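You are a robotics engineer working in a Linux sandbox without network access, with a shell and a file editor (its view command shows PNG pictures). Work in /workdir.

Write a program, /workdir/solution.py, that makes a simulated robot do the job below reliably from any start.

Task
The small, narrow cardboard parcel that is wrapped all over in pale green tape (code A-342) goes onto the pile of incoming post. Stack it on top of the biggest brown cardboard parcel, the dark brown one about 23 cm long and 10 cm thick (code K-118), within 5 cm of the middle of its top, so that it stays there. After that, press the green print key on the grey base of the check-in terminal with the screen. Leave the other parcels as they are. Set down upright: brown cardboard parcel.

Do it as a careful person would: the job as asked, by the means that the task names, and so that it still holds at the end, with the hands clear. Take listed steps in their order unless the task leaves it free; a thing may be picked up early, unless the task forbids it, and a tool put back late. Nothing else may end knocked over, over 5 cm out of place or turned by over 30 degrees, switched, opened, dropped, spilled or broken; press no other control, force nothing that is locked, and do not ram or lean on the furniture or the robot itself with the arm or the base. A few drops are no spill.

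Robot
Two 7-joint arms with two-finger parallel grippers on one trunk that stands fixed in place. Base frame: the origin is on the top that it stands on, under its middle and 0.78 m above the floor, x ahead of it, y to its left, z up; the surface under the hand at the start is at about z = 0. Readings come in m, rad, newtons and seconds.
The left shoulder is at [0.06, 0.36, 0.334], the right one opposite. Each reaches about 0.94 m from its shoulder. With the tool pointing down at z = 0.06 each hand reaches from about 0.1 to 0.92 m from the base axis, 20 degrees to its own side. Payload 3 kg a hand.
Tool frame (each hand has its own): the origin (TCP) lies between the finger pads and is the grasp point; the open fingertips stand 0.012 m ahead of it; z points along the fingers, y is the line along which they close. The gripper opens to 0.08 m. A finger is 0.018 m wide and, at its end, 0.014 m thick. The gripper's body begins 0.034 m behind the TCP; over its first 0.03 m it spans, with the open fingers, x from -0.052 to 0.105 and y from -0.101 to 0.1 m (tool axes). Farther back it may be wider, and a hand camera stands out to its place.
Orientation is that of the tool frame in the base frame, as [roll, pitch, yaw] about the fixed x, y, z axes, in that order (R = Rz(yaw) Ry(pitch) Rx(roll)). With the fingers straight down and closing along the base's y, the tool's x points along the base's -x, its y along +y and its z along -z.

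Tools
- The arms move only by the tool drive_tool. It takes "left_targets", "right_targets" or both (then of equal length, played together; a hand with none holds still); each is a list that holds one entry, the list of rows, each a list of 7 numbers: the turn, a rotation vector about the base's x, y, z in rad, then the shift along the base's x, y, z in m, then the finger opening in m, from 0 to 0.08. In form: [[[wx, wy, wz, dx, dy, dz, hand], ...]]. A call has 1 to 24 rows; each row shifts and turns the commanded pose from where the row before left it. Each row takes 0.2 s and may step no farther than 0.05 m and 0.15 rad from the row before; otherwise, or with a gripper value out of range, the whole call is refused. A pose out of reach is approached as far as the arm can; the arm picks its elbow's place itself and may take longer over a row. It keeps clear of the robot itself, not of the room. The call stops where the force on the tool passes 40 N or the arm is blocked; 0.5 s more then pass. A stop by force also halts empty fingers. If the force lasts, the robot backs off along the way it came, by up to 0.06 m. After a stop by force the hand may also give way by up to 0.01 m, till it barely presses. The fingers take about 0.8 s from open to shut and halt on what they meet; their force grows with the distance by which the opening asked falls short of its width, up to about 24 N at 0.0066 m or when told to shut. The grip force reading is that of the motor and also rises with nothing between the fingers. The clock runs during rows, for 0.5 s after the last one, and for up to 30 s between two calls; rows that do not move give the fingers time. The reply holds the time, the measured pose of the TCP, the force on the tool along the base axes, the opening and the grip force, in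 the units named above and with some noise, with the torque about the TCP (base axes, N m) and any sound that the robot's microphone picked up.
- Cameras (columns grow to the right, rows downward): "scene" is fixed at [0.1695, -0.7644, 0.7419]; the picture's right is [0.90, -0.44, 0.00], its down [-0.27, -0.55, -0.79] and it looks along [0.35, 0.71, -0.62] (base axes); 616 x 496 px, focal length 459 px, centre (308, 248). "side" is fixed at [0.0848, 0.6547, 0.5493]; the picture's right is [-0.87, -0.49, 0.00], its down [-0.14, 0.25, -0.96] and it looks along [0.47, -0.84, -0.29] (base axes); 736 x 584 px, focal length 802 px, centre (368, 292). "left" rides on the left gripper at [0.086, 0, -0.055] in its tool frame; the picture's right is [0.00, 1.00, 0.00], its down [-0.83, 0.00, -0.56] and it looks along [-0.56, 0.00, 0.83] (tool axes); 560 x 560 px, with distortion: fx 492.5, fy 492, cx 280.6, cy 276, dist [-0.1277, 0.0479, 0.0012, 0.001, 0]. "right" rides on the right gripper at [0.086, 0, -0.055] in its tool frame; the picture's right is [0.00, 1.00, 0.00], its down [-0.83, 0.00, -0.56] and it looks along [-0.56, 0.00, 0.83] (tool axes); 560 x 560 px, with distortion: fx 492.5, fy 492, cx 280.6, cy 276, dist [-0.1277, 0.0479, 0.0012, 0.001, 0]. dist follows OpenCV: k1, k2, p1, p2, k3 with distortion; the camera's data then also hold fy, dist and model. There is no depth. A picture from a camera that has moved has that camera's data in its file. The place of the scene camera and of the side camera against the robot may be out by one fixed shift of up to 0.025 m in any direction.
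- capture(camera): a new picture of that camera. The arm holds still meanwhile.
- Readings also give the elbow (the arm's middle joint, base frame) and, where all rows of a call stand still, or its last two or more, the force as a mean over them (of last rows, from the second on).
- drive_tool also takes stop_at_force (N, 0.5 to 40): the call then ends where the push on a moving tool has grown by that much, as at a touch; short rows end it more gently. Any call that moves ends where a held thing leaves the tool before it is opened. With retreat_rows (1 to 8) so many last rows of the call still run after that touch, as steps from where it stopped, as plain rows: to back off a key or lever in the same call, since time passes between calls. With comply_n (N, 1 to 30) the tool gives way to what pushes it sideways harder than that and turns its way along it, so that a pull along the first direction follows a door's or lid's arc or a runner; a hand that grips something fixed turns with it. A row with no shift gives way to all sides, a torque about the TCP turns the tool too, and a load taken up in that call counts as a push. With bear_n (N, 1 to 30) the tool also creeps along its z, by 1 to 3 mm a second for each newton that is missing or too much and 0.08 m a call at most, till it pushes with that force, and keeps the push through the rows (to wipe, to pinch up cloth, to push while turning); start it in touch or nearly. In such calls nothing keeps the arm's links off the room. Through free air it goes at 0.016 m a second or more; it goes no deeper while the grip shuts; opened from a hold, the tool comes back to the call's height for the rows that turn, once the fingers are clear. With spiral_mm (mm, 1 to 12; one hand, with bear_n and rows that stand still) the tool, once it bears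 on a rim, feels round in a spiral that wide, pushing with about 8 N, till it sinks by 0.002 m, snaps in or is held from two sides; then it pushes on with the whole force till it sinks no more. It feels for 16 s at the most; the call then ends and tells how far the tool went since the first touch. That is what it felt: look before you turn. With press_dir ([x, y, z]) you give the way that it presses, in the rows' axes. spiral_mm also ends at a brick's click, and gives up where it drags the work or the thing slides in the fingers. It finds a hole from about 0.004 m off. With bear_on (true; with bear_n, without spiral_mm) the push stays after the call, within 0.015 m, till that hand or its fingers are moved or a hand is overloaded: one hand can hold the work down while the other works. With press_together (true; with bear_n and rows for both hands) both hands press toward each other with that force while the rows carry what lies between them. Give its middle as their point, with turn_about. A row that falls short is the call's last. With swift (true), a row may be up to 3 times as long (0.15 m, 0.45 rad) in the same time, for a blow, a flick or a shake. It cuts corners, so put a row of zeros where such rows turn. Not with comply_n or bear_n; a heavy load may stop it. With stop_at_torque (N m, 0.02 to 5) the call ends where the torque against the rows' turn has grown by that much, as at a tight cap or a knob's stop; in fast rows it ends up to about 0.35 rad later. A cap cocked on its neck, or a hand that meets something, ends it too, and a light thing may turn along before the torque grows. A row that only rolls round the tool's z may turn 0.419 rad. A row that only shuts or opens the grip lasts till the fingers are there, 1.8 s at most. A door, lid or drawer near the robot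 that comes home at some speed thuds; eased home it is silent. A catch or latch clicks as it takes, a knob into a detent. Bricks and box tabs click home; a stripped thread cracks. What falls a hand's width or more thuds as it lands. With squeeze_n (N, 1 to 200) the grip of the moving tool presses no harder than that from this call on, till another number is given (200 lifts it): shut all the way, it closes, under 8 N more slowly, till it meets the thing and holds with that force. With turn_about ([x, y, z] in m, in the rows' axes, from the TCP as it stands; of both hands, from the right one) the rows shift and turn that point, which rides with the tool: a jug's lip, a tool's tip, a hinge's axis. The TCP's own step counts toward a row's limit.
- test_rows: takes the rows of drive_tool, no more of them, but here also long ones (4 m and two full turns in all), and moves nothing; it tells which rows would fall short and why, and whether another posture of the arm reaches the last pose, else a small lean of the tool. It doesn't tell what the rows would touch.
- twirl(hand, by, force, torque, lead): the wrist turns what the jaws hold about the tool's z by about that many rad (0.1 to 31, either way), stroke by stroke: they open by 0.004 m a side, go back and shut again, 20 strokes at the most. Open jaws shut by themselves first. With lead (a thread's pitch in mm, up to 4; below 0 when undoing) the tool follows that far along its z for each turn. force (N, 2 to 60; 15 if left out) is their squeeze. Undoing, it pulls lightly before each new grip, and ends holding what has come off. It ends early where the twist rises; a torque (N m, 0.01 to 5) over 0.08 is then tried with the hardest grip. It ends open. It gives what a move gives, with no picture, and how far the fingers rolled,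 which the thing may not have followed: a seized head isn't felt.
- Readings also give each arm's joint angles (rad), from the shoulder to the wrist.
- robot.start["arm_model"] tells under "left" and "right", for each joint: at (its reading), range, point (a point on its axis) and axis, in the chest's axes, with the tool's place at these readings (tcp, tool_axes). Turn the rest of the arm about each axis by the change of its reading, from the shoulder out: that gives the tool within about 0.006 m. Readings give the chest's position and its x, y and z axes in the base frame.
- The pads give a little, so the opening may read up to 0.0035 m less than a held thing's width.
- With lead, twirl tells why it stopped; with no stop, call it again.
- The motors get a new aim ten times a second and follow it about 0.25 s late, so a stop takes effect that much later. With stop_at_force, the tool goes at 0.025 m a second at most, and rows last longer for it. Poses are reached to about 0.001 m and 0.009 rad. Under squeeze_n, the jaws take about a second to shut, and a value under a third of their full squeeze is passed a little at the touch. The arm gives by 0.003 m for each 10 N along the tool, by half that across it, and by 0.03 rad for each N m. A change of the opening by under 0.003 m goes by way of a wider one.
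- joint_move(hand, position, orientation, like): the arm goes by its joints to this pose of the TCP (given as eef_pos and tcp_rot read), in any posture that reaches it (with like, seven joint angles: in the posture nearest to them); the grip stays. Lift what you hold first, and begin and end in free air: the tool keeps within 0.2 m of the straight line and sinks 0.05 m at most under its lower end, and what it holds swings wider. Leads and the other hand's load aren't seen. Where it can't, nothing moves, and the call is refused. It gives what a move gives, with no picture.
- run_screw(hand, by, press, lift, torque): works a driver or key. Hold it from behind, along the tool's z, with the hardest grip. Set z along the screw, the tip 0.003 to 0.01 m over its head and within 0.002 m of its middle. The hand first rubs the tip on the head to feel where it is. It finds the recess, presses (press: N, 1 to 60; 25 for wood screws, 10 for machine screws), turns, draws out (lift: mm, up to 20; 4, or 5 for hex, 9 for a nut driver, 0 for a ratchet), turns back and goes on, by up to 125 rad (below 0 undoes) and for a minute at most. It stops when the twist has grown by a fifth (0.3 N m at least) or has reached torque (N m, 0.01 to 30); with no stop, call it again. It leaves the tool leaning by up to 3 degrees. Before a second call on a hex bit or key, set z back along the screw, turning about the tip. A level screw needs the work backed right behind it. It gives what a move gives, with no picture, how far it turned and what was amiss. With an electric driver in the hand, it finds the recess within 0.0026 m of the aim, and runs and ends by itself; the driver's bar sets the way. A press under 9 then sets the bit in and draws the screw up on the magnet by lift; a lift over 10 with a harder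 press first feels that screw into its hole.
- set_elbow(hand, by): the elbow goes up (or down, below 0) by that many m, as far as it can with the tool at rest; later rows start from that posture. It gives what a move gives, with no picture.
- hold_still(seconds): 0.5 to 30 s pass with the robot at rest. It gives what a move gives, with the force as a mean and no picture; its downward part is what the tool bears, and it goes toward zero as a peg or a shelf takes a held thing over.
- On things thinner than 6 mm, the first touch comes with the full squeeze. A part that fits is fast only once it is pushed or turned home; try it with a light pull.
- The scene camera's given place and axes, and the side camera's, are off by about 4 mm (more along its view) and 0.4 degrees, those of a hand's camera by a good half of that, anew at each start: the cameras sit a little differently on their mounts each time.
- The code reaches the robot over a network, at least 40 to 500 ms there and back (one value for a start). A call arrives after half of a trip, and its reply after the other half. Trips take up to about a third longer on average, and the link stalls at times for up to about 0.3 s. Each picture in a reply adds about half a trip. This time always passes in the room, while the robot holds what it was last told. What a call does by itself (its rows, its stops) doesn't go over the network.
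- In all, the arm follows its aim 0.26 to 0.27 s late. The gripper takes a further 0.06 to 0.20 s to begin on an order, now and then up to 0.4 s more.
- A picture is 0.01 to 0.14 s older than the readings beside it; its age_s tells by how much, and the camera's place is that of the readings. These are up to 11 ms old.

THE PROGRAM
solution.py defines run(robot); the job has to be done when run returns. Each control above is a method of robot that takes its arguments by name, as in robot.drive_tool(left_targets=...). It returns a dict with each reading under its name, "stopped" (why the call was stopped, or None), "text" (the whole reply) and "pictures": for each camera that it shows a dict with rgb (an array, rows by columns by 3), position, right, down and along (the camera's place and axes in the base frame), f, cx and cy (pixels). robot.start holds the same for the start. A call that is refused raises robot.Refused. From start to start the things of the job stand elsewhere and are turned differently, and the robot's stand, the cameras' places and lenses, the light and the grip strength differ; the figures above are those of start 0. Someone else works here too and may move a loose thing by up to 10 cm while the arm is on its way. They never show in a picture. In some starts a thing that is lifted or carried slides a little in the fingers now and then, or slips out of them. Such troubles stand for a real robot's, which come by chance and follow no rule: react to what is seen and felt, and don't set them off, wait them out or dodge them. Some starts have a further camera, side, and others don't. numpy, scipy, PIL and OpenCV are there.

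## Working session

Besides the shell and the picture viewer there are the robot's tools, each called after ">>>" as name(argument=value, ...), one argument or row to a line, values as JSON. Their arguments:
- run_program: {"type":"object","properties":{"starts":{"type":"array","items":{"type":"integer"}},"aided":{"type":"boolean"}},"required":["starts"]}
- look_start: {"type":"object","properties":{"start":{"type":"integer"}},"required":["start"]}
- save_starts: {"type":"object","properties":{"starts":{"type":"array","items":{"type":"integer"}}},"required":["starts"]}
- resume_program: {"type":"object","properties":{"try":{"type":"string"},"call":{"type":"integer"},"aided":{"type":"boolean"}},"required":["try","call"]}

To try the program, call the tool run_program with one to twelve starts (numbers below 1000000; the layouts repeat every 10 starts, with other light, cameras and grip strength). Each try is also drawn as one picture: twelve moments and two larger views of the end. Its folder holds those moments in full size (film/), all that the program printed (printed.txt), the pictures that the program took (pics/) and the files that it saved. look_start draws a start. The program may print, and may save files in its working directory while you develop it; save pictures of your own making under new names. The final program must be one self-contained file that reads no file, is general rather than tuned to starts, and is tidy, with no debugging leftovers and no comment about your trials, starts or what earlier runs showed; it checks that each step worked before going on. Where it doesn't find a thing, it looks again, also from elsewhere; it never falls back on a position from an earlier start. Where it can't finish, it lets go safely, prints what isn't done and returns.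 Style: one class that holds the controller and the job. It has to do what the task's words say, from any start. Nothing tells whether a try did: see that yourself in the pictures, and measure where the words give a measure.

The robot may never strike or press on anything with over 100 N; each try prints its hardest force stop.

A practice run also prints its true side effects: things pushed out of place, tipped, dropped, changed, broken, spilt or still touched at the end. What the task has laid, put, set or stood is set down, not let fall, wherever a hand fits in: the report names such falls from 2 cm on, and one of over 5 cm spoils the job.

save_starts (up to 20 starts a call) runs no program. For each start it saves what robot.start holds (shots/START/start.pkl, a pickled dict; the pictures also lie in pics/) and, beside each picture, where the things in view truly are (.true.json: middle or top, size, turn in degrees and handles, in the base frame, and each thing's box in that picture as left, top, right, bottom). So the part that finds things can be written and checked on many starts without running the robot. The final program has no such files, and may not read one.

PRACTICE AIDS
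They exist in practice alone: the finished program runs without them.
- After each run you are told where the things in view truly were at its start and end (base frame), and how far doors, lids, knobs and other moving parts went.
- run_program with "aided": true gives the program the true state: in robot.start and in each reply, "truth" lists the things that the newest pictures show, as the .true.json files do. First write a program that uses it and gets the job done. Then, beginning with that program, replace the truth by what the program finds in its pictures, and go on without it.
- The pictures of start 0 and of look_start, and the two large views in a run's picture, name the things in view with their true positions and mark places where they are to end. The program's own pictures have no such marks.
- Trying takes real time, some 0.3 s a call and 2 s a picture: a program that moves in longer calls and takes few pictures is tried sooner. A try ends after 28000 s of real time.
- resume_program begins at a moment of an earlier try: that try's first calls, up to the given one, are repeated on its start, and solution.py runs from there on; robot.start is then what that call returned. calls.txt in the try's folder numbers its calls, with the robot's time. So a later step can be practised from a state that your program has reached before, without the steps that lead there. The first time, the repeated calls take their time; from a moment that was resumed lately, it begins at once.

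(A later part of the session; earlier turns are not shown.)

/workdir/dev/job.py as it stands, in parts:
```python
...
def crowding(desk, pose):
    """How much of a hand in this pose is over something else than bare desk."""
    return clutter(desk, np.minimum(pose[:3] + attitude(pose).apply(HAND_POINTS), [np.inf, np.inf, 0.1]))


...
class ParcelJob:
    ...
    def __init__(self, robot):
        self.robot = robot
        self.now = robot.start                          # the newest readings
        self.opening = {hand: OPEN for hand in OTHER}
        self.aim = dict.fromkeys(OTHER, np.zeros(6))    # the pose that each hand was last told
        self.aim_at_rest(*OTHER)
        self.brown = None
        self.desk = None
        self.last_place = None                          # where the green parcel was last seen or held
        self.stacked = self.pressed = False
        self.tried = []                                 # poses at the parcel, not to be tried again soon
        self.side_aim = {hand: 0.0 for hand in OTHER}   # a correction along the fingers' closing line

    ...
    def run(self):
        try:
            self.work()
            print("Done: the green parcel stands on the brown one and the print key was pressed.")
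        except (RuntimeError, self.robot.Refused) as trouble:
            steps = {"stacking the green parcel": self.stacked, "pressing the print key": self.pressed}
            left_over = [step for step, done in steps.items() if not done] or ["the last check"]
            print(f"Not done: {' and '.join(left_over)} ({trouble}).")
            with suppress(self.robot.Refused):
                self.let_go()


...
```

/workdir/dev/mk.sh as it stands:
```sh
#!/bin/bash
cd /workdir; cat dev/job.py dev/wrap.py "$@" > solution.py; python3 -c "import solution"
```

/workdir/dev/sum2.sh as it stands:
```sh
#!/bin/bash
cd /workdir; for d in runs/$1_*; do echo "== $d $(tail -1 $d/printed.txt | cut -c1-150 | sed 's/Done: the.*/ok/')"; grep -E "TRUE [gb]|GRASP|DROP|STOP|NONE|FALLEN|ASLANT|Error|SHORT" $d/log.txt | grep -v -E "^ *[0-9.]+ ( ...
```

>>> run_program(
  starts=[62,63,65,69,67,68],
  aided=true,
)

```text
start 62: the program ran to its end; ended at 162 s after 106 calls; force stops 0; side effects: box green tape was dropped, not set down; picture: runs/027_start62/film.png
truly, at the start (base frame, m): cardboard parcel middle [0.26, -0.291, 0.036], turned 102.0 degrees; cardboard parcel middle [0.607, 0.227, 0.196], turned -105.0 degrees; print key middle [0.532, -0.145, 0.049], slid to -0.0 (shut 0.0, open 0.003); parcel terminal plug middle [0.77, -0.38, 0.16], turned -90.0 degrees; printer lid middle [0.639, -0.47, 0.085], turned to -0.0 degrees (shut 0.0, open 105.0); large padded mailer middle [0.584, 0.254, 0.122], turned -95.0 degrees; feed key middle [0.555, -0.5, 0.08], slid to -0.0 (shut 0.0, open 0.003); mode dial middle [0.548, -0.262, 0.054], turned to -40.0 degrees (shut -40.0, open 40.0); padded mailer middle [0.609, 0.222, 0.118], turned -95.0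 degrees
truly, at the end (base frame, m): cardboard parcel middle [0.605, 0.221, 0.273], turned 75.0 degrees; cardboard parcel middle [0.607, 0.227, 0.196], turned -105.0 degrees; print key middle [0.532, -0.145, 0.049], slid to -0.0 (shut 0.0, open 0.003); large padded mailer middle [0.584, 0.254, 0.122], turned -95.0 degrees; padded mailer middle [0.609, 0.222, 0.118], turned -95.0 degrees; dark mailing bag middle [0.52, 0.306, 0.087], turned -74.0 degrees
truly, parts that move: print key slides from 0 (shut) to 3 (open) mm: -0 at the start, -0 to 3 on the way, -0 at the end; printer lid turns from 0 (shut) to 105 (open) degrees: -0 at the start, -0 to -0 on the way, -0 at the end; feed key slides from 0 (shut) to 3 (open) mm: -0 at the start, -0 to -0 on the way, -0 at the end; mode dial turns from -40 (shut) to 40 (open) degrees: -40 at the start, -40 to -40 on the way, -40 at the end; undo key slides from 0 (shut) to 3 (open) mm: -0 at the start, -0 to -0 on the way, -0 at the end; terminal power switch turns from -12 (shut) to 12 (open) degrees: 12 at the start, 12 to 12 on the way, 12 at the end
Done: the green parcel stands on the brown one and the print key was pressed.

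start 63: the program ran to its end; ended at 166 s after 115 calls; force stops 0; side effects: box green tape was dropped, not set down; picture: runs/027_start63/film.png
truly, at the start (base frame, m): cardboard parcel middle [0.327, -0.303, 0.036], turned -102.0 degrees; cardboard parcel middle [0.607, 0.227, 0.196], turned -105.0 degrees; print key middle [0.532, -0.145, 0.049], slid to -0.0 (shut 0.0, open 0.003); parcel terminal plug middle [0.77, -0.38, 0.16], turned -90.0 degrees; large padded mailer middle [0.584, 0.254, 0.122], turned -95.0 degrees; padded mailer middle [0.609, 0.222, 0.118], turned -95.0 degrees; mode dial middle [0.548, -0.262, 0.054], turned to -40.0 degrees (shut -40.0, open 40.0); printer lid middle [0.639, -0.47, 0.085], turned to -0.0 degrees (shut 0.0, open 105.0); feed key middle [0.555, -0.5, 0.08], slid to -0.0 (shut 0.0, open 0.003); undo key middle [0.532, -0.192, 0.049], slid to -0.0 (shut 0.0, open 0.003)
truly, at the end (base frame, m): cardboard parcel middle [0.569, 0.215, 0.261], turned -106.0 degrees; cardboard parcel middle [0.581, 0.228, 0.184], turned -107.0 degrees; print key middle [0.532, -0.145, 0.049], slid to -0.0 (shut 0.0, open 0.003); large padded mailer middle [0.572, 0.259, 0.112]; padded mailer middle [0.609, 0.222, 0.111]; dark mailing bag middle [0.511, 0.306, 0.08]
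truly, parts that move: print key slides from 0 (shut) to 3 (open) mm: -0 at the start, -0 to 3 on the way, -0 at the end; mode dial turns from -40 (shut) to 40 (open) degrees: -40 at the start, -40 to -40 on the way, -40 at the end; printer lid turns from 0 (shut) to 105 (open) degrees: -0 at the start, -0 to -0 on the way, -0 at the end; feed key slides from 0 (shut) to 3 (open) mm: -0 at the start, -0 to -0 on the way, -0 at the end; undo key slides from 0 (shut) to 3 (open) mm: -0 at the start, -0 to -0 on the way, -0 at the end; terminal power switch turns from -12 (shut) to 12 (open) degrees: 12 at the start, 12 to 12 on the way, 12 at the end; scanner trigger slides from 0 (shut) to 5 (open) mm: -0 at the start, -0 to -0 on the way, -0 at the end
Done: the green parcel stands on the brown one and the print key was pressed.

start 65: the program ran to its end; ended at 171 s after 107 calls; force stops 0; side effects: box green tape was dropped, not set down; picture: runs/027_start65/film.png
truly, at the start (base frame, m): cardboard parcel middle [0.313, -0.379, 0.036], turned -157.0 degrees; cardboard parcel middle [0.607, 0.227, 0.196], turned -105.0 degrees; print key middle [0.532, -0.145, 0.049], slid to -0.0 (shut 0.0, open 0.003); large padded mailer middle [0.584, 0.254, 0.122], turned -95.0 degrees; padded mailer middle [0.609, 0.222, 0.118], turned -95.0 degrees; parcel terminal plug middle [0.77, -0.38, 0.16], turned -90.0 degrees; cardboard parcel middle [0.702, 0.115, 0.056], turned -86.0 degrees
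truly, at the end (base frame, m): cardboard parcel middle [0.61, 0.223, 0.273], turned 75.0 degrees; cardboard parcel middle [0.607, 0.227, 0.196], turned -105.0 degrees; print key middle [0.532, -0.145, 0.049], slid to -0.0 (shut 0.0, open 0.003); large padded mailer middle [0.584, 0.254, 0.122], turned -95.0 degrees; padded mailer middle [0.609, 0.222, 0.118], turned -95.0 degrees; dark mailing bag middle [0.52, 0.306, 0.087], turned -74.0 degrees
truly, parts that move: print key slides from 0 (shut) to 3 (open) mm: -0 at the start, -0 to 3 on the way, -0 at the end; mode dial turns from -40 (shut) to 40 (open) degrees: -40 at the start, -40 to -40 on the way, -40 at the end; undo key slides from 0 (shut) to 3 (open) mm: -0 at the start, -0 to -0 on the way, -0 at the end; terminal power switch turns from -12 (shut) to 12 (open) degrees: 12 at the start, 12 to 12 on the way, 12 at the end; feed key slides from 0 (shut) to 3 (open) mm: -0 at the start, -0 to -0 on the way, -0 at the end; printer lid turns from 0 (shut) to 105 (open) degrees: -0 at the start, -0 to -0 on the way, -0 at the end; parcel scale tare button slides from 0 (shut) to 2 (open) mm: -0 at the start, -0 to -0 on the way, -0 at the end
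Done: the green parcel stands on the brown one and the print key was pressed.

start 69: the program ran to its end; ended at 228 s after 117 calls; force stops 0; side effects: box green tape was dropped, not set down; picture: runs/027_start69/film.png
truly, at the start (base frame, m): cardboard parcel middle [0.296, -0.291, 0.036], turned -124.0 degrees; cardboard parcel middle [0.607, 0.227, 0.196], turned -105.0 degrees; print key middle [0.532, -0.145, 0.049], slid to -0.0 (shut 0.0, open 0.003); large padded mailer middle [0.584, 0.254, 0.122], turned -95.0 degrees; padded mailer middle [0.609, 0.222, 0.118], turned -95.0 degrees; parcel terminal plug middle [0.77, -0.38, 0.16], turned -90.0 degrees; dark mailing bag middle [0.52, 0.306, 0.087], turned -74.0 degrees; printer lid middle [0.639, -0.47, 0.085], turned to -0.0 degrees (shut 0.0, open 105.0); cardboard parcel middle [0.702, 0.115, 0.056], turned -86.0 degrees; feed key middle [0.555, -0.5, 0.08], slid to -0.0 (shut 0.0, open 0.003); mode dial middle [0.548, -0.262, 0.054], turned to -40.0 degrees (shut -40.0, open 40.0); scanner plug middle [0.635, -0.085, 0.069], turned -90.0 degrees; label printer middle [0.61, -0.47, 0.039], turned -90.0 degrees; cardboard parcel middle [0.589, 0.306, 0.035], turned -76.0 degrees
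truly, at the end (base frame, m): cardboard parcel middle [0.574, 0.203, 0.261], turned 78.0 degrees; cardboard parcel middle [0.585, 0.224, 0.185], turned -106.0 degrees; print key middle [0.532, -0.145, 0.049], slid to -0.0 (shut 0.0, open 0.003); large padded mailer middle [0.575, 0.255, 0.113]; padded mailer middle [0.609, 0.222, 0.111]; dark mailing bag middle [0.511, 0.306, 0.08]
truly, parts that move: print key slides from 0 (shut) to 3 (open) mm: -0 at the start, -0 to 3 on the way, -0 at the end; printer lid turns from 0 (shut) to 105 (open) degrees: -0 at the start, -0 to -0 on the way, -0 at the end; feed key slides from 0 (shut) to 3 (open) mm: -0 at the start, -0 to -0 on the way, -0 at the end; mode dial turns from -40 (shut) to 40 (open) degrees: -40 at the start, -40 to -40 on the way, -40 at the end; undo key slides from 0 (shut) to 3 (open) mm: -0 at the start, -0 to -0 on the way, -0 at the end; terminal power switch turns from -12 (shut) to 12 (open) degrees: 12 at the start, 12 to 12 on the way, 12 at the end
Done: the green parcel stands on the brown one and the print key was pressed.

start 67: the program ran to its end; ended at 168 s after 115 calls; force stops 0; side effects: box green tape was dropped, not set down; picture: runs/027_start67/film.png
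truly, at the start (base frame, m): cardboard parcel middle [0.285, -0.417, 0.036], turned 138.0 degrees; cardboard parcel middle [0.607, 0.227, 0.196], turned -105.0 degrees; print key middle [0.532, -0.145, 0.049], slid to -0.0 (shut 0.0, open 0.003); large padded mailer middle [0.584, 0.254, 0.122], turned -95.0 degrees; padded mailer middle [0.609, 0.222, 0.118], turned -95.0 degrees
truly, at the end (base frame, m): cardboard parcel middle [0.608, 0.221, 0.273], turned 75.0 degrees; cardboard parcel middle [0.607, 0.227, 0.196], turned -105.0 degrees; print key middle [0.532, -0.145, 0.049], slid to -0.0 (shut 0.0, open 0.003); large padded mailer middle [0.584, 0.254, 0.122], turned -95.0 degrees; padded mailer middle [0.609, 0.222, 0.118], turned -95.0 degrees; dark mailing bag middle [0.52, 0.306, 0.087], turned -74.0 degrees
truly, parts that move: print key slides from 0 (shut) to 3 (open) mm: -0 at the start, -0 to 3 on the way, -0 at the end; mode dial turns from -40 (shut) to 40 (open) degrees: -40 at the start, -40 to -40 on the way, -40 at the end; terminal power switch turns from -12 (shut) to 12 (open) degrees: 12 at the start, 12 to 12 on the way, 12 at the end; undo key slides from 0 (shut) to 3 (open) mm: -0 at the start, -0 to -0 on the way, -0 at the end; feed key slides from 0 (shut) to 3 (open) mm: -0 at the start, -0 to -0 on the way, -0 at the end; printer lid turns from 0 (shut) to 105 (open) degrees: -0 at the start, -0 to -0 on the way, -0 at the end; parcel scale tare button slides from 0 (shut) to 2 (open) mm: -0 at the start, -0 to -0 on the way, -0 at the end
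Done: the green parcel stands on the brown one and the print key was pressed.

start 68: the program ran to its end; ended at 271 s after 172 calls; force stops 0; side effects: box green tape was dropped, not set down; picture: runs/027_start68/film.png
truly, at the start (base frame, m): cardboard parcel middle [0.216, -0.212, 0.036], turned -166.0 degrees; cardboard parcel middle [0.607, 0.277, 0.196], turned -105.0 degrees; print key middle [0.532, -0.095, 0.049], slid to -0.0 (shut 0.0, open 0.003); large padded mailer middle [0.584, 0.304, 0.122], turned -95.0 degrees; padded mailer middle [0.609, 0.272, 0.118], turned -95.0 degrees; dark mailing bag middle [0.52, 0.356, 0.087], turned -74.0 degrees; parcel terminal plug middle [0.77, -0.33, 0.16], turned -90.0 degrees; cardboard parcel middle [0.702, 0.165, 0.056], turned -86.0 degrees; cardboard parcel middle [0.589, 0.356, 0.035], turned -76.0 degrees; cardboard parcel middle [0.702, 0.405, 0.056], turned -98.0 degrees; cardboard parcel middle [0.442, 0.368, 0.04], turned -65.0 degrees; padded mailer middle [0.446, 0.26, 0.007], turned -118.0 degrees
truly, at the end (base frame, m): cardboard parcel middle [0.572, 0.259, 0.261], turned 76.0 degrees; cardboard parcel middle [0.578, 0.279, 0.184], turned -106.0 degrees; print key middle [0.532, -0.095, 0.049], slid to -0.0 (shut 0.0, open 0.003); large padded mailer middle [0.571, 0.31, 0.112]; padded mailer middle [0.609, 0.272, 0.111]; dark mailing bag middle [0.511, 0.357, 0.08]; rubber stamp middle [0.31, -0.86, 0.129], turned -80.0 degrees
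truly, parts that move: print key slides from 0 (shut) to 3 (open) mm: -0 at the start, -0 to 3 on the way, -0 at the end; feed key slides from 0 (shut) to 3 (open) mm: -0 at the start, -0 to -0 on the way, -0 at the end; mode dial turns from -40 (shut) to 40 (open) degrees: -40 at the start, -40 to -40 on the way, -40 at the end; terminal power switch turns from -12 (shut) to 12 (open) degrees: 12 at the start, 12 to 12 on the way, 12 at the end; undo key slides from 0 (shut) to 3 (open) mm: -0 at the start, -0 to -0 on the way, -0 at the end; parcel scale tare button slides from 0 (shut) to 2 (open) mm: -0 at the start, -0 to -0 on the way, -0 at the end; printer lid turns from 0 (shut) to 105 (open) degrees: -0 at the start, -0 to -0 on the way, -0 at the end
Done: the green parcel stands on the brown one and the print key was pressed.
```

```bash
cd /workdir; dev/sum2.sh 027 110 | grep -v -E "see_green|SHORT" | awk '/TRUE b/{b=$0; next} /DROP|^==/{if(b)print b; b=""} {print}' | cut -c1-100
```

```text
== runs/027_start62 ok
 TRUE g [0.26, -0.291, 0.036] 102.0 0
 GRASP {'left', -2.93, 0.0, 0.0, 1.0, 0.5}
 TRUE b [0.607, 0.227, 0.196] -105.0 3
 DROP at (0.335 -0.081 0.294 -2.923 0.000 0.000)
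 TRUE g [0.329, -0.118, 0.04] 103.0 0
 GRASP {'left', 0.23, 0.0, 0.0, 1.0, 0.71}
 DROP at (0.341 -0.071 0.252 0.228 0.000 0.000)
 TRUE g [0.339, -0.082, 0.04] 103.0 0
 GRASP {'left', -2.91, 0.0, 0.0, 1.0, 2.16}
 DROP at (0.381 -0.008 0.327 -2.586 0.000 0.000)
 TRUE g [0.386, -0.024, 0.04] 116.0 3
 GRASP {'left', 0.48, 0.0, 0.0, 1.0, 2.95}
 TRUE g [0.605, 0.221, 0.273] 75.0 3
== runs/027_start63 ok
 TRUE g [0.327, -0.303, 0.036] -102.0 0
 GRASP {'left', -0.2, 0.0, 0.0, 1.0, 0.29}
 TRUE g [0.359, -0.353, 0.036] -103.0 0
 TRUE g [0.366, -0.364, 0.036] -103.0 0
 GRASP {'left', -0.22, 0.0, 0.0, 1.0, 0.29}
 TRUE b [0.607, 0.227, 0.196] -105.0 3
 DROP at (0.370 -0.020 0.329 -0.221 0.000 0.000)
 TRUE g [0.355, -0.037, 0.04] -105.0 0
 GRASP {'left', -3.4, 0.0, 0.0, 1.0, 3.29}
 DROP at (0.403 0.015 0.328 -2.745 0.000 0.000)
 TRUE g [0.411, 0.008, 0.039] -81.0 2
 GRASP {'left', 0.16, 0.0, 0.0, 1.0, 4.1}
 TRUE b [0.591, 0.226, 0.186] -105.0 5
 DROP at (0.365 -0.029 0.279 0.164 0.000 0.000)
 TRUE g [0.371, -0.022, 0.04] -80.0 0
 GRASP {'left', 0.19, 0.0, 0.0, 1.0, 3.5}
 TRUE g [0.575, 0.218, 0.312] -105.0 0
 TRUE g [0.569, 0.215, 0.261] -106.0 7
 TRUE b [0.582, 0.229, 0.186] -107.0 5
== runs/027_start65 ok
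 TRUE g [0.313, -0.379, 0.036] -157.0 0
 GRASP {'left', -1.17, 0.0, 0.0, 1.0, 0.02}
 TRUE b [0.607, 0.227, 0.196] -105.0 3
 DROP at (0.342 -0.113 0.284 -1.160 0.000 0.000)
 TRUE g [0.349, -0.16, 0.038] -165.0 2
 GRASP {'left', -1.29, 0.0, 0.0, 1.0, 0.07}
 DROP at (0.349 -0.086 0.251 -1.297 0.000 0.000)
 TRUE g [0.355, -0.098, 0.04] -161.0 0
 GRASP {'left', -4.37, 0.0, 0.0, 1.0, 1.33}
 DROP at (0.353 -0.062 0.252 -4.377 0.000 0.000)
 TRUE g [0.352, -0.069, 0.04] -161.0 0
 GRASP {'left', -4.37, 0.0, 0.0, 1.0, 2.29}
 TRUE g [0.61, 0.223, 0.273] 75.0 3
== runs/027_start67 ok
 TRUE g [0.285, -0.417, 0.036] 138.0 0
 GRASP {'left', -2.29, 0.3, 0.0, 1.0, 1.84}
 TRUE g [0.338, -0.415, 0.036] 137.0 0
 GRASP {'left', -2.3, 0.3, 0.0, 1.0, 1.86}
 TRUE b [0.607, 0.227, 0.196] -105.0 3
 DROP at (0.342 -0.239 0.228 -2.315 0.300 -0.000)
 TRUE g [0.334, -0.406, 0.036] 138.0 0
 GRASP {'left', -2.27, 0.3, 0.0, 1.0, 1.85}
 DROP at (0.343 -0.162 0.269 -2.305 0.300 0.000)
 TRUE g [0.345, -0.184, 0.036] 139.0 0
 GRASP {'left', -2.27, 0.0, 0.0, 1.0, 0.36}
 DROP at (0.350 -0.040 0.329 -2.278 -0.000 0.000)
 TRUE g [0.352, -0.051, 0.04] 143.0 0
 GRASP {'left', 0.95, 0.0, 0.0, 1.0, 1.53}
 TRUE g [0.608, 0.221, 0.273] 75.0 3
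== runs/027_start68 ok
 TRUE g [0.216, -0.212, 0.036] -166.0 0
 GRASP {'left', -1.32, 0.0, 0.0, 1.0, 0.32}
 TRUE b [0.607, 0.277, 0.196] -105.0 3
 DROP at (0.423 0.050 0.328 -1.012 0.000 0.000)
 TRUE g [0.425, 0.077, 0.04] -128.0 5
 GRASP {'left', -0.65, 0.0, 0.0, 1.0, 6.69}
 TRUE b [0.593, 0.277, 0.187] -106.0 5
 DROP at (0.459 0.094 0.327 -0.478 0.000 0.000)
 TRUE g [0.438, 0.069, 0.039] -107.0 5
 GRASP {'left', -0.29, 0.0, 0.0, 1.0, 6.16}
 86.5 put_on_pile l 4 (0.437 0.067 0.126) w 0.0001 miss (-1 -1 -1 5 -2 4) STOP  4 (left hand): the h
 GRASP {'left', -0.26, 0.0, 0.0, 1.0, 6.48}
 TRUE b [0.583, 0.28, 0.186] -106.0 5
 DROP at (0.386 0.005 0.329 -0.257 0.000 0.000)
 TRUE g [0.334, -0.147, 0.034] -108.0 90
 GRASP {'left', -0.32, 0.0, 0.0, 1.0, 0.23}
 GRASP {'left', -3.47, 0.0, 0.0, 1.0, 0.72}
 144.1 put_on_desk l 16 (0.321 -0.236 0.106) w 0.0000 miss (1 4 22 44 9 -901) STOP  7 (left hand): t
 TRUE g [0.333, -0.151, 0.034] 45.0 90
 GRASP {'left', -3.41, 0.0, 0.0, 1.0, 0.7}
 TRUE g [0.327, -0.224, 0.036] -110.0 0
 GRASP {'left', -0.33, 0.0, 0.0, 1.0, 0.24}
 TRUE g [0.271, -0.232, 0.036] -110.0 0
 TRUE g [0.253, -0.235, 0.036] -110.0 0
 GRASP {'left', -3.48, 0.0, 0.0, 1.0, 0.67}
 TRUE g [0.575, 0.262, 0.31] 75.0 0
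 TRUE g [0.572, 0.259, 0.261] 76.0 7
 look_at_stack (0.561 0.257 0.296) 166 1.0 ASLANT 10 E 4.2 3.2 0.3
 look_at_stack (0.562 0.257 0.296) 166 0.9 ASLANT 10 E 3.6 3.0 -0.3
== runs/027_start69 ok
 TRUE g [0.296, -0.291, 0.036] -124.0 0
 GRASP {'left', -0.58, 0.0, 0.0, 1.0, 0.2}
 TRUE g [0.246, -0.358, 0.036] -126.0 0
 GRASP {'left', -3.78, 0.0, 0.0, 1.0, 1.37}
 TRUE b [0.607, 0.227, 0.196] -105.0 3
 DROP at (0.335 -0.086 0.302 -3.750 0.000 0.000)
 TRUE g [0.331, -0.119, 0.04] -124.0 4
 GRASP {'left', -0.57, 0.0, 0.0, 1.0, 1.42}
 DROP at (0.389 0.001 0.330 -0.536 0.000 0.000)
 TRUE g [0.345, -0.018, 0.04] -125.0 0
 GRASP {'left', -3.75, 0.0, 0.0, 1.0, 4.03}
 DROP at (0.350 -0.037 0.302 -3.753 0.000 0.000)
 TRUE g [0.343, -0.034, 0.04] -126.0 0
 GRASP {'left', -3.76, 0.0, 0.0, 1.0, 3.39}
 TRUE g [0.578, 0.206, 0.315] 78.0 0
 TRUE g [0.574, 0.203, 0.261] 78.0 7
 look_at_stack (0.562 0.203 0.297) 168 1.0 ASLANT 10 E 6.4 0.7 0.7
 look_at_stack (0.562 0.203 0.296) 168 0.9 ASLANT 10 E 6.1 0.2 0.2
```

```bash
cd /workdir; for d in runs/01[569]_* runs/025_*; do n=$(grep -c "NONE" $d/log.txt); [ $n -gt 0 ] && echo "$d $(grep -B1 NONE $d/log.txt | grep -E 'NONE|look' | awk '{printf "%s ", ($1=="look")? $3 : $1}' | cut -c1-150)"; done; grep -h "  key (" runs/01[569]_*/log.txt runs/025_*/log.txt | sed -E 's/.*ERR \(//; s/\)//' | python3 -c "
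import sys,numpy as np
a=np.loadtxt(sys.stdin); print(len(a),'key err mean',a.mean(0).round(1),'max',abs(a).max(0))"; for d in runs/01[569]_* runs/025_*; do grep -c "find_key #" $d/log.txt; done | sort | uniq -c; for d in runs/01[569]_* runs/025_*; do grep -c "click" $d/log.txt; done | sort | uniq -c
```

```text
runs/015_start11 see_green 
runs/015_start12 see_green 
runs/015_start14 see_green 
runs/016_start20 see_green look_around see_green look_around see_green look_around see_green look_around see_green look_around see_green look_around see_green look_aro
runs/016_start50 close_in see_green find_green see_green close_in see_green find_green see_green find_green see_green see_green find_green see_green look_around see_gr
runs/016_start58 see_brown measure_brown 
44 key err mean [-0.6 -0.2 -4.2] max [4.1 5.2 8.7]
      2 0
     44 3
      2 0
     44 1
```

```bash
cd /workdir; python3 - <<'E'
s=open('dev/job.py').read()
def rep(a,b,n=1):
    global s
    assert s.count(a)==n,(a,s.count(a))
    s=s.replace(a,b)
rep("except (RuntimeError, self.robot.Refused) as trouble:","except Exception as trouble:")
open('dev/job.py','w').write(s)
E
awk 'length>120{print FILENAME": "FNR": "length}' dev/job.py; python3 -m pyflakes dev/job.py 2>&1 | head; python3 - <<'E'
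import re,ast
s=open('/workdir/dev/job.py').read(); t=ast.parse(s)
names=[n.name for n in ast.walk(t) if isinstance(n,ast.FunctionDef)]+[x.id for n in t.body if isinstance(n,ast.Assign) for tg in n.targets for x in ast.walk(tg) if isinstance(x,ast.Name)]
print([n for n in names if len(re.findall(r'\b'+n+r'\b',s))<2])
E
sed -n 500,830p dev/job.py
```

```text
python3.13: No module named pyflakes
['__init__']
                self.travel(hand, lookout)
                yield self.look(hand)

    def view_pile(self, top):
        """Two pictures of the pile from above, side by side."""
        pics = []
        for side in (0.055, -0.055):
            self.travel("left", pose_at(top + [-0.16, side, 0.26], 0.0, -0.2))
            pics.append(self.look("left"))
        return pics

    def measure_brown(self, pics, hidden=None):
        """The brown parcel from two pictures, whose rays give its height too."""
        boxes = [box for box in (see_brown(pic, hidden, self.brown) for pic in pics) if box]
        if len(boxes) < 2:
            return None
        return best_box([fit_box([box.shapes[0] for box in boxes], boxes[0], BROWN, 0.003)], 0.008)

    def find_brown(self):
        for pic in self.look_around("left"):
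            rough = see_brown(pic)
            brown = rough and self.measure_brown(self.view_pile(rough.top))
            if brown:
                return brown
        raise RuntimeError("the big brown parcel isn't to be seen")

    def find_green(self, hand=None):
        """The green parcel, seen by the hand that was at work on it or else from the lookouts."""
        parcel = hand and see_green(self.look(hand), self.last_place)
        if parcel:
            return parcel
        for pic in self.look_around("right", "left"):
            parcel = see_green(pic, self.last_place)
            if parcel:
                self.desk = bare_desk(pic, parcel)
                return parcel
        raise RuntimeError("the green parcel isn't to be seen")

    # ---- picking up

    def grasp_pose(self, parcel, grasp):
        """The pose in which the fingers stand astride the parcel, square to its sides."""
        turn = parcel.turn if is_aslant(parcel) else Rotation.from_euler("z", parcel.yaw).as_matrix()
        if np.cos(parcel.yaw - grasp.heading) < 0:
            turn = turn * [-1, -1, 1]
        point = parcel.top + turn @ [grasp.offset, self.side_aim[grasp.hand], -grasp.depth]
        return pose_of(point, Rotation.from_matrix(turn) * attitude(pose_at(point, 0.0, grasp.lean)), grasp.heading)

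    def awkwardness(self, pose, lean, strain):
        """What speaks against a pose at the parcel: its lean, the wrist's strain, things around, earlier tries."""
        tries = sum(norm((pose - tried) * [20, 20, 0, 1, 2, 0]) < 0.45 for tried in self.tried)
        return 3 * abs(lean) + 0.3 * strain + 14 * crowding(self.desk, pose) + 2.5 * tries

    def grasps(self, parcel):
        """All ways to grasp the parcel, best first. Those that aren't direct serve only to shift it."""
        found = []
        for hand, flip, lean, offset in product(OTHER, (0, np.pi), LEANS, GRASP_OFFSETS):
            heading, strain = wrist_turn(hand, parcel.top, parcel.yaw + flip)
            direct = hand == "left" and offset == 0 and abs(lean) < (0.1 if parcel.fallen else 0.4)
            depth = 0.012 if direct and parcel.fallen else 0.026 - 0.026 * abs(lean)
            grasp = SimpleNamespace(hand=hand, heading=heading, flip=flip, lean=lean, offset=offset, depth=depth,
                                    hang=GREEN[2] - depth, direct=direct)
            pose = self.grasp_pose(parcel, grasp)
            grasp.cost = 3 * (not direct) + 40 * abs(offset) + self.awkwardness(pose, lean, strain)
            found.append(grasp)
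        return sorted(found, key=lambda grasp: grasp.cost)

    def choose_grasp(self, parcel):
        """The best grasp that the arm reaches, with a little to spare."""
        for grasp in self.grasps(parcel):
            self.park(OTHER[grasp.hand])
            pose = self.grasp_pose(parcel, grasp)
            way = self.route(grasp.hand, backed_off(pose, *HOVER))
            spare = [shifted(pose, 0.007 * level(angle)) for angle in np.arange(4) * np.pi / 2]
            if self.reaches(grasp.hand, *way, backed_off(pose, *NEAR), pose, *spare, shifted(pose, 0.06 * UP)):
                return grasp
        return None

    def touches(self, parcel):
        """Ways to set one or both of the open fingertips on the middle line of the parcel's top, best first."""
        found = []
        for hand, side, lean, offset in product(OTHER, (np.pi / 2, -np.pi / 2), LEANS, TOUCH_OFFSETS):
            heading, strain = wrist_turn(hand, parcel.top, parcel.yaw + side)
            pose = backed_off(pose_at(parcel.top + offset * level(parcel.yaw), heading, lean), FINGERTIP)
            cost = 20 * abs(offset) + self.awkwardness(pose, lean, strain)
            found.append(SimpleNamespace(hand=hand, pose=pose, cost=cost))
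        return sorted(found, key=lambda touch: touch.cost)

    def draw_clear(self, parcel):
        """Draw the parcel by its top out of a corner where no hand can grasp it. Gives the hand that did."""
        way = (self.free_spot() - parcel.top) * [1, 1, 0]
        way *= DRAG / max(norm(way), DRAG)
        for touch in self.touches(parcel):
            hand, pose = touch.hand, touch.pose
            hover, above, below = backed_off(pose, *HOVER), shifted(pose, 0.025 * UP), shifted(pose, -0.012 * UP)
            self.park(OTHER[hand])
            if self.reaches(hand, *self.route(hand, hover), above, below, shifted(below, way)):
                self.tried.append(pose)
                if self.travel(hand, hover):
                    if self.move(hand, above) and self.feel(hand, below, 4.0):
                        here = self.aim[hand]
                        self.move(hand, *[here] * 6, shifted(here, way), step=0.006, bear_n=8.0, press_dir=[0, 0, -1])
                    self.move(hand, shifted(self.aim[hand], 0.025 * UP), step=0.005)
                    self.aim_at_rest(hand)
                    self.move(hand, backed_off(self.aim[hand], *HOVER))
                return hand
        raise RuntimeError("no hand can get at the green parcel where it stands")

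    def close_in(self, parcel, grasp):
        """Bring the hand right over the parcel, looking twice. Gives the parcel as last seen, or None."""
        hand = grasp.hand
        for stand_off, tolerance in ((HOVER, 0.015), (NEAR, 0.008)):
            came_from, pose = self.aim[hand], self.grasp_pose(parcel, grasp)
            seen = self.travel(hand, backed_off(pose, *stand_off)) and see_green(self.look(hand), parcel.top, parcel)
            if not seen or seen.fallen != parcel.fallen or apart(seen, parcel) > tolerance:
                if not seen or stand_off == NEAR:
                    self.tried.append(pose)
                if stand_off == NEAR:
                    self.travel(hand, came_from)
                return None
            parcel = seen
        return parcel

    def pick(self, parcel, grasp):
        """Grasp the parcel. Tells whether it is held; if not, the hand is clear of it."""
        parcel = self.close_in(parcel, grasp)
        if not parcel:
            return False
        hand, pose = grasp.hand, self.grasp_pose(parcel, grasp)
        touched = self.move(hand, backed_off(pose, 0.055)) and self.feel(hand, pose, 5.0)
        if norm((self.aim[hand] - pose)[:3]) < 0.008:
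            self.set_fingers(hand, SHUT)
            if self.holds(hand):
                return True
        elif touched and abs(self.aim[hand][2] - FINGERTIP - parcel.top[2]) < 0.008:
            # A fingertip came down on the parcel's edge: aim to one side next, then to the other.
            self.side_aim[hand] = -0.004 if self.side_aim[hand] > 0 else 0.004
        self.tried.append(pose)
        self.withdraw(hand)
        return False

    # ---- setting down

    def set_down(self, hand, height):
        """Lower the parcel till it bears, with the TCP at about this height, and let go; else keep it."""
        here = self.aim[hand]
        self.last_place = here[:3]
        if self.holds(hand):
            bears = self.feel(hand, shifted(here, (height - 0.035 - here[2]) * UP), 4.5, step=0.003)
            if self.holds(hand) and not bears:
                self.move(hand, here, step=0.02)
                return
        self.withdraw(hand)

    def free_spot(self):
        """The barest place on the desk near the spot that both hands reach well."""
        patch = np.array([radius * level(hour * np.pi / 6) for radius in (0.03, 0.06, 0.085) for hour in range(12)])
        spots = [SHARED_SPOT + [x, y, 0.0] for x, y in product(np.linspace(-0.06, 0.06, 7), repeat=2)]
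        return min(spots, key=lambda spot: norm(spot - SHARED_SPOT) + clutter(self.desk, spot + patch))

    def put_on_desk(self, grasp, roll=False):
        """Carry the parcel to a free place where it is easy to grasp. Roll it there, if it lies on its side."""
        hand, here = grasp.hand, self.aim[grasp.hand]
        heading = ROLL_HEADING + grasp.flip if roll else grasp.heading
        low = pose_at(self.free_spot() + grasp.offset * level(heading) + (grasp.hang + 0.025) * UP, heading, grasp.lean)
        lifted = shifted(here, 0.05 * UP)
        way = [np.array([*low[:2], *lifted[2:]]), low]  # the hand turns only once it is over the free place
        if roll:
            way.append(pose_at(low[:3], heading, 0.0, ROLL * np.cos(grasp.flip)))
        self.park(OTHER[hand])
        if self.move(hand, lifted, step=0.01):
            self.move(hand, *way, step=0.02)
        self.set_down(hand, grasp.hang)
        if self.holds(hand):
            raise RuntimeError("the green parcel can't be set down on the desk")

    def watch_brown(self, grasp):
        """Look with the right hand whether the brown parcel is still under the held one."""
        held = SimpleNamespace(top=self.aim["left"][:3] + (GREEN[2] - grasp.hang + 0.01) * UP,
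                               turn=Rotation.from_euler("z", self.aim["left"][3]).as_matrix())
        self.travel("right", pose_at(self.brown.top + [-0.13, -0.37, 0.24], 1.2, 0.1))
        seen = see_brown(self.look("right"), box_corners(held, GREEN + 0.02), self.brown)
        moved = seen is not None and norm((seen.top - self.brown.top)[:2]) > 0.025
        if moved:
            self.brown = seen
        return moved

    def put_on_pile(self, grasp):
        """Carry the parcel over the brown one and set it down."""
        def over():
            # A wrist that leans ahead is turned aside, away from what stands behind the pile.
            heading = wrap(self.brown.yaw, np.pi) - (np.pi / 2 if grasp.lean < 0 else 0.0)
            return pose_at(self.brown.top + (grasp.hang + 0.035) * UP, heading, grasp.lean)

        here = self.aim["left"]
        way = [shifted(here, 0.04 * UP)]
        if norm((over() - here)[:3]) > 0.15:
            way = [shifted(here, 0.08 * UP), pose_at([*GATE["left"][:2], over()[2] + 0.01], here[3], here[4])]
        arrived = self.move("left", way[0], step=0.02) and self.move("left", *way[1:], over(), step=0.03)
        for _ in range(4):
            if not (arrived and self.holds("left") and self.watch_brown(grasp)):
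                break
            arrived = self.move("left", over(), step=0.03)
        if arrived or not self.holds("left"):
            self.set_down("left", self.brown.top[2] + grasp.hang)
        if self.holds("left"):
            self.put_on_desk(grasp)
            self.brown = self.find_brown()

    def look_at_stack(self):
        """The green parcel as seen on the pile, or None; the brown one is measured anew."""
        pics = self.view_pile(self.brown.top)
        boxes = [box for box in map(see_cap, pics) if box]
        if not boxes:
            return None
        parcel = fit_box([box.shapes[0] for box in boxes], boxes[0], GREEN_CAP, 0.0015)
        self.brown = self.measure_brown(pics, box_corners(parcel, GREEN + 0.01)) or self.brown
        return parcel

    def is_stacked(self, parcel, within):
        gap = parcel.top - GREEN[2] * UP - self.brown.top
        return not parcel.fallen and norm(gap[:2]) < within and abs(gap[2]) < 0.03

    def shift(self, parcel):
        """Take the parcel to the pile, or first to a better place. Gives the hand that went to grasp it."""
        self.last_place = parcel.top
        grasp = self.choose_grasp(parcel)
        if not grasp:
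            return self.draw_clear(parcel)
        if self.pick(parcel, grasp):
            if grasp.direct and not parcel.fallen:
                self.put_on_pile(grasp)
            else:
                self.put_on_desk(grasp, roll=grasp.direct)
        return grasp.hand

    # ---- the key

    def find_key(self):
        """The middle of the print key's top, from views that come ever nearer."""
        for pic in self.look_around("right"):
            for first in key_sightings(pic):
                sightings, point = [first], first.point
                for view in ([-0.10, -0.05, 0.28], [-0.04, -0.05, 0.13], [-0.04, 0.04, 0.13]):
                    self.travel("right", pose_at(point + view, 0.0, 0.0))
                    options = [(*crossing(sightings + [s]), s) for s in key_sightings(self.look("right"))]
                    point, miss, sighting = min(options, key=lambda option: option[1], default=(None, 1.0, None))
                    if miss > 0.012 or norm(sighting.point - point) > 0.06:
                        break
                    sightings.append(sighting)
                else:
                    return point
        raise RuntimeError("the green print key isn't to be seen")

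    def press_key(self):
        for _ in range(3):
            key = self.find_key()
            self.set_fingers("right", SHUT)
            over = pose_at(key + (FINGERTIP + 0.025) * UP, 0.0, 0.0)
            clicked = False
            if self.move("right", shifted(over, 0.02 * UP), over, step=0.02):
                self.drive("right", [self.aim["right"]] * 18, bear_n=5.0)
                clicked = "click" in self.now["text"]
                self.aim_at_rest("right")
            self.move("right", shifted(over, 0.02 * UP), shifted(over, [-0.04, 0.0, 0.14]), step=0.025)
            self.set_fingers("right", OPEN)
            if clicked:
                return
        raise RuntimeError("the print key didn't click")

    # ---- the whole

    def work(self):
        """Look, and do what is due: stack the parcel, then press the key, then see that the stack has held."""
        self.brown = self.find_brown()
        hand = None
        for _ in range(30):
            parcel = self.find_green(hand)
            if parcel.top[2] > self.brown.top[2]:
                parcel = self.look_at_stack() or parcel
            self.stacked = self.is_stacked(parcel, 0.045 if self.pressed else 0.03)
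            if not self.stacked:
                self.pressed = False
                hand = self.shift(parcel)
            elif not self.pressed:
                self.press_key()
                self.pressed = True
                self.park("right")
                hand = "left"
            else:
                return
        raise RuntimeError("too many tries")

    def let_go(self):
        """Lower what a hand still holds till it bears, and take both hands out of the way."""
        for hand in filter(self.holds, OTHER):
            self.feel(hand, shifted(self.aim[hand], (0.02 - self.aim[hand][2]) * UP), 6.0)
            self.withdraw(hand)
        for hand in sorted(OTHER, key=lambda hand: self.aim[hand][2]):
            self.travel(hand, PARK[hand])

    def run(self):
        try:
            self.work()
            print("Done: the green parcel stands on the brown one and the print key was pressed.")
        except Exception as trouble:
            steps = {"stacking the green parcel": self.stacked, "pressing the print key": self.pressed}
            left_over = [step for step, done in steps.items() if not done] or ["the last check"]
            print(f"Not done: {' and '.join(left_over)} ({trouble}).")
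            with suppress(self.robot.Refused):
                self.let_go()


def run(robot):
    ParcelJob(robot).run()
```

```bash
cd /workdir; python3 - <<'E'
s=open('dev/job.py').read()
def rep(a,b,n=1):
    global s
    assert s.count(a)==n,(a,s.count(a))
    s=s.replace(a,b)
rep('"""What speaks against a pose at the parcel: its lean, the wrist\'s strain, things around, earlier tries."""','"""What speaks against a pose at the parcel: its lean, the wrist\'s strain, things around, having failed."""')
rep("""        tries = sum(norm((pose - tried) * [20, 20, 0, 1, 2, 0]) < 0.45 for tried in self.tried)
        return 3 * abs(lean) + 0.3 * strain + 14 * crowding(self.desk, pose) + 2.5 * tries
""","""        repeats = sum(norm((pose - spent) * [20, 20, 0, 1, 2, 0]) < 0.45 for spent in self.spent)
        return 3 * abs(lean) + 0.3 * strain + 14 * crowding(self.desk, pose) + 2.5 * repeats
""")
rep("self.tried = []                                 # poses at the parcel, not to be tried again soon","self.spent = []                                 # poses at the parcel that gave no hold of it")
s=s.replace("self.tried","self.spent")
rep('raise RuntimeError("too many tries")','raise RuntimeError("the green parcel doesn\'t come to stand on the brown one")')
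open('dev/job.py','w').write(s)
E
awk 'length>120{print FILENAME": "FNR": "length}' dev/job.py; grep -n -i -E "tried|trial|debug|truth|open\(|pickle" dev/job.py; cp dev/job.py dev/job_v5.py; cp dev/job.py solution.py; python3 -c "import solution"; md5sum solution.py
```

```text
bae3b4594e9c0505ae62306615eedf18  solution.py
```

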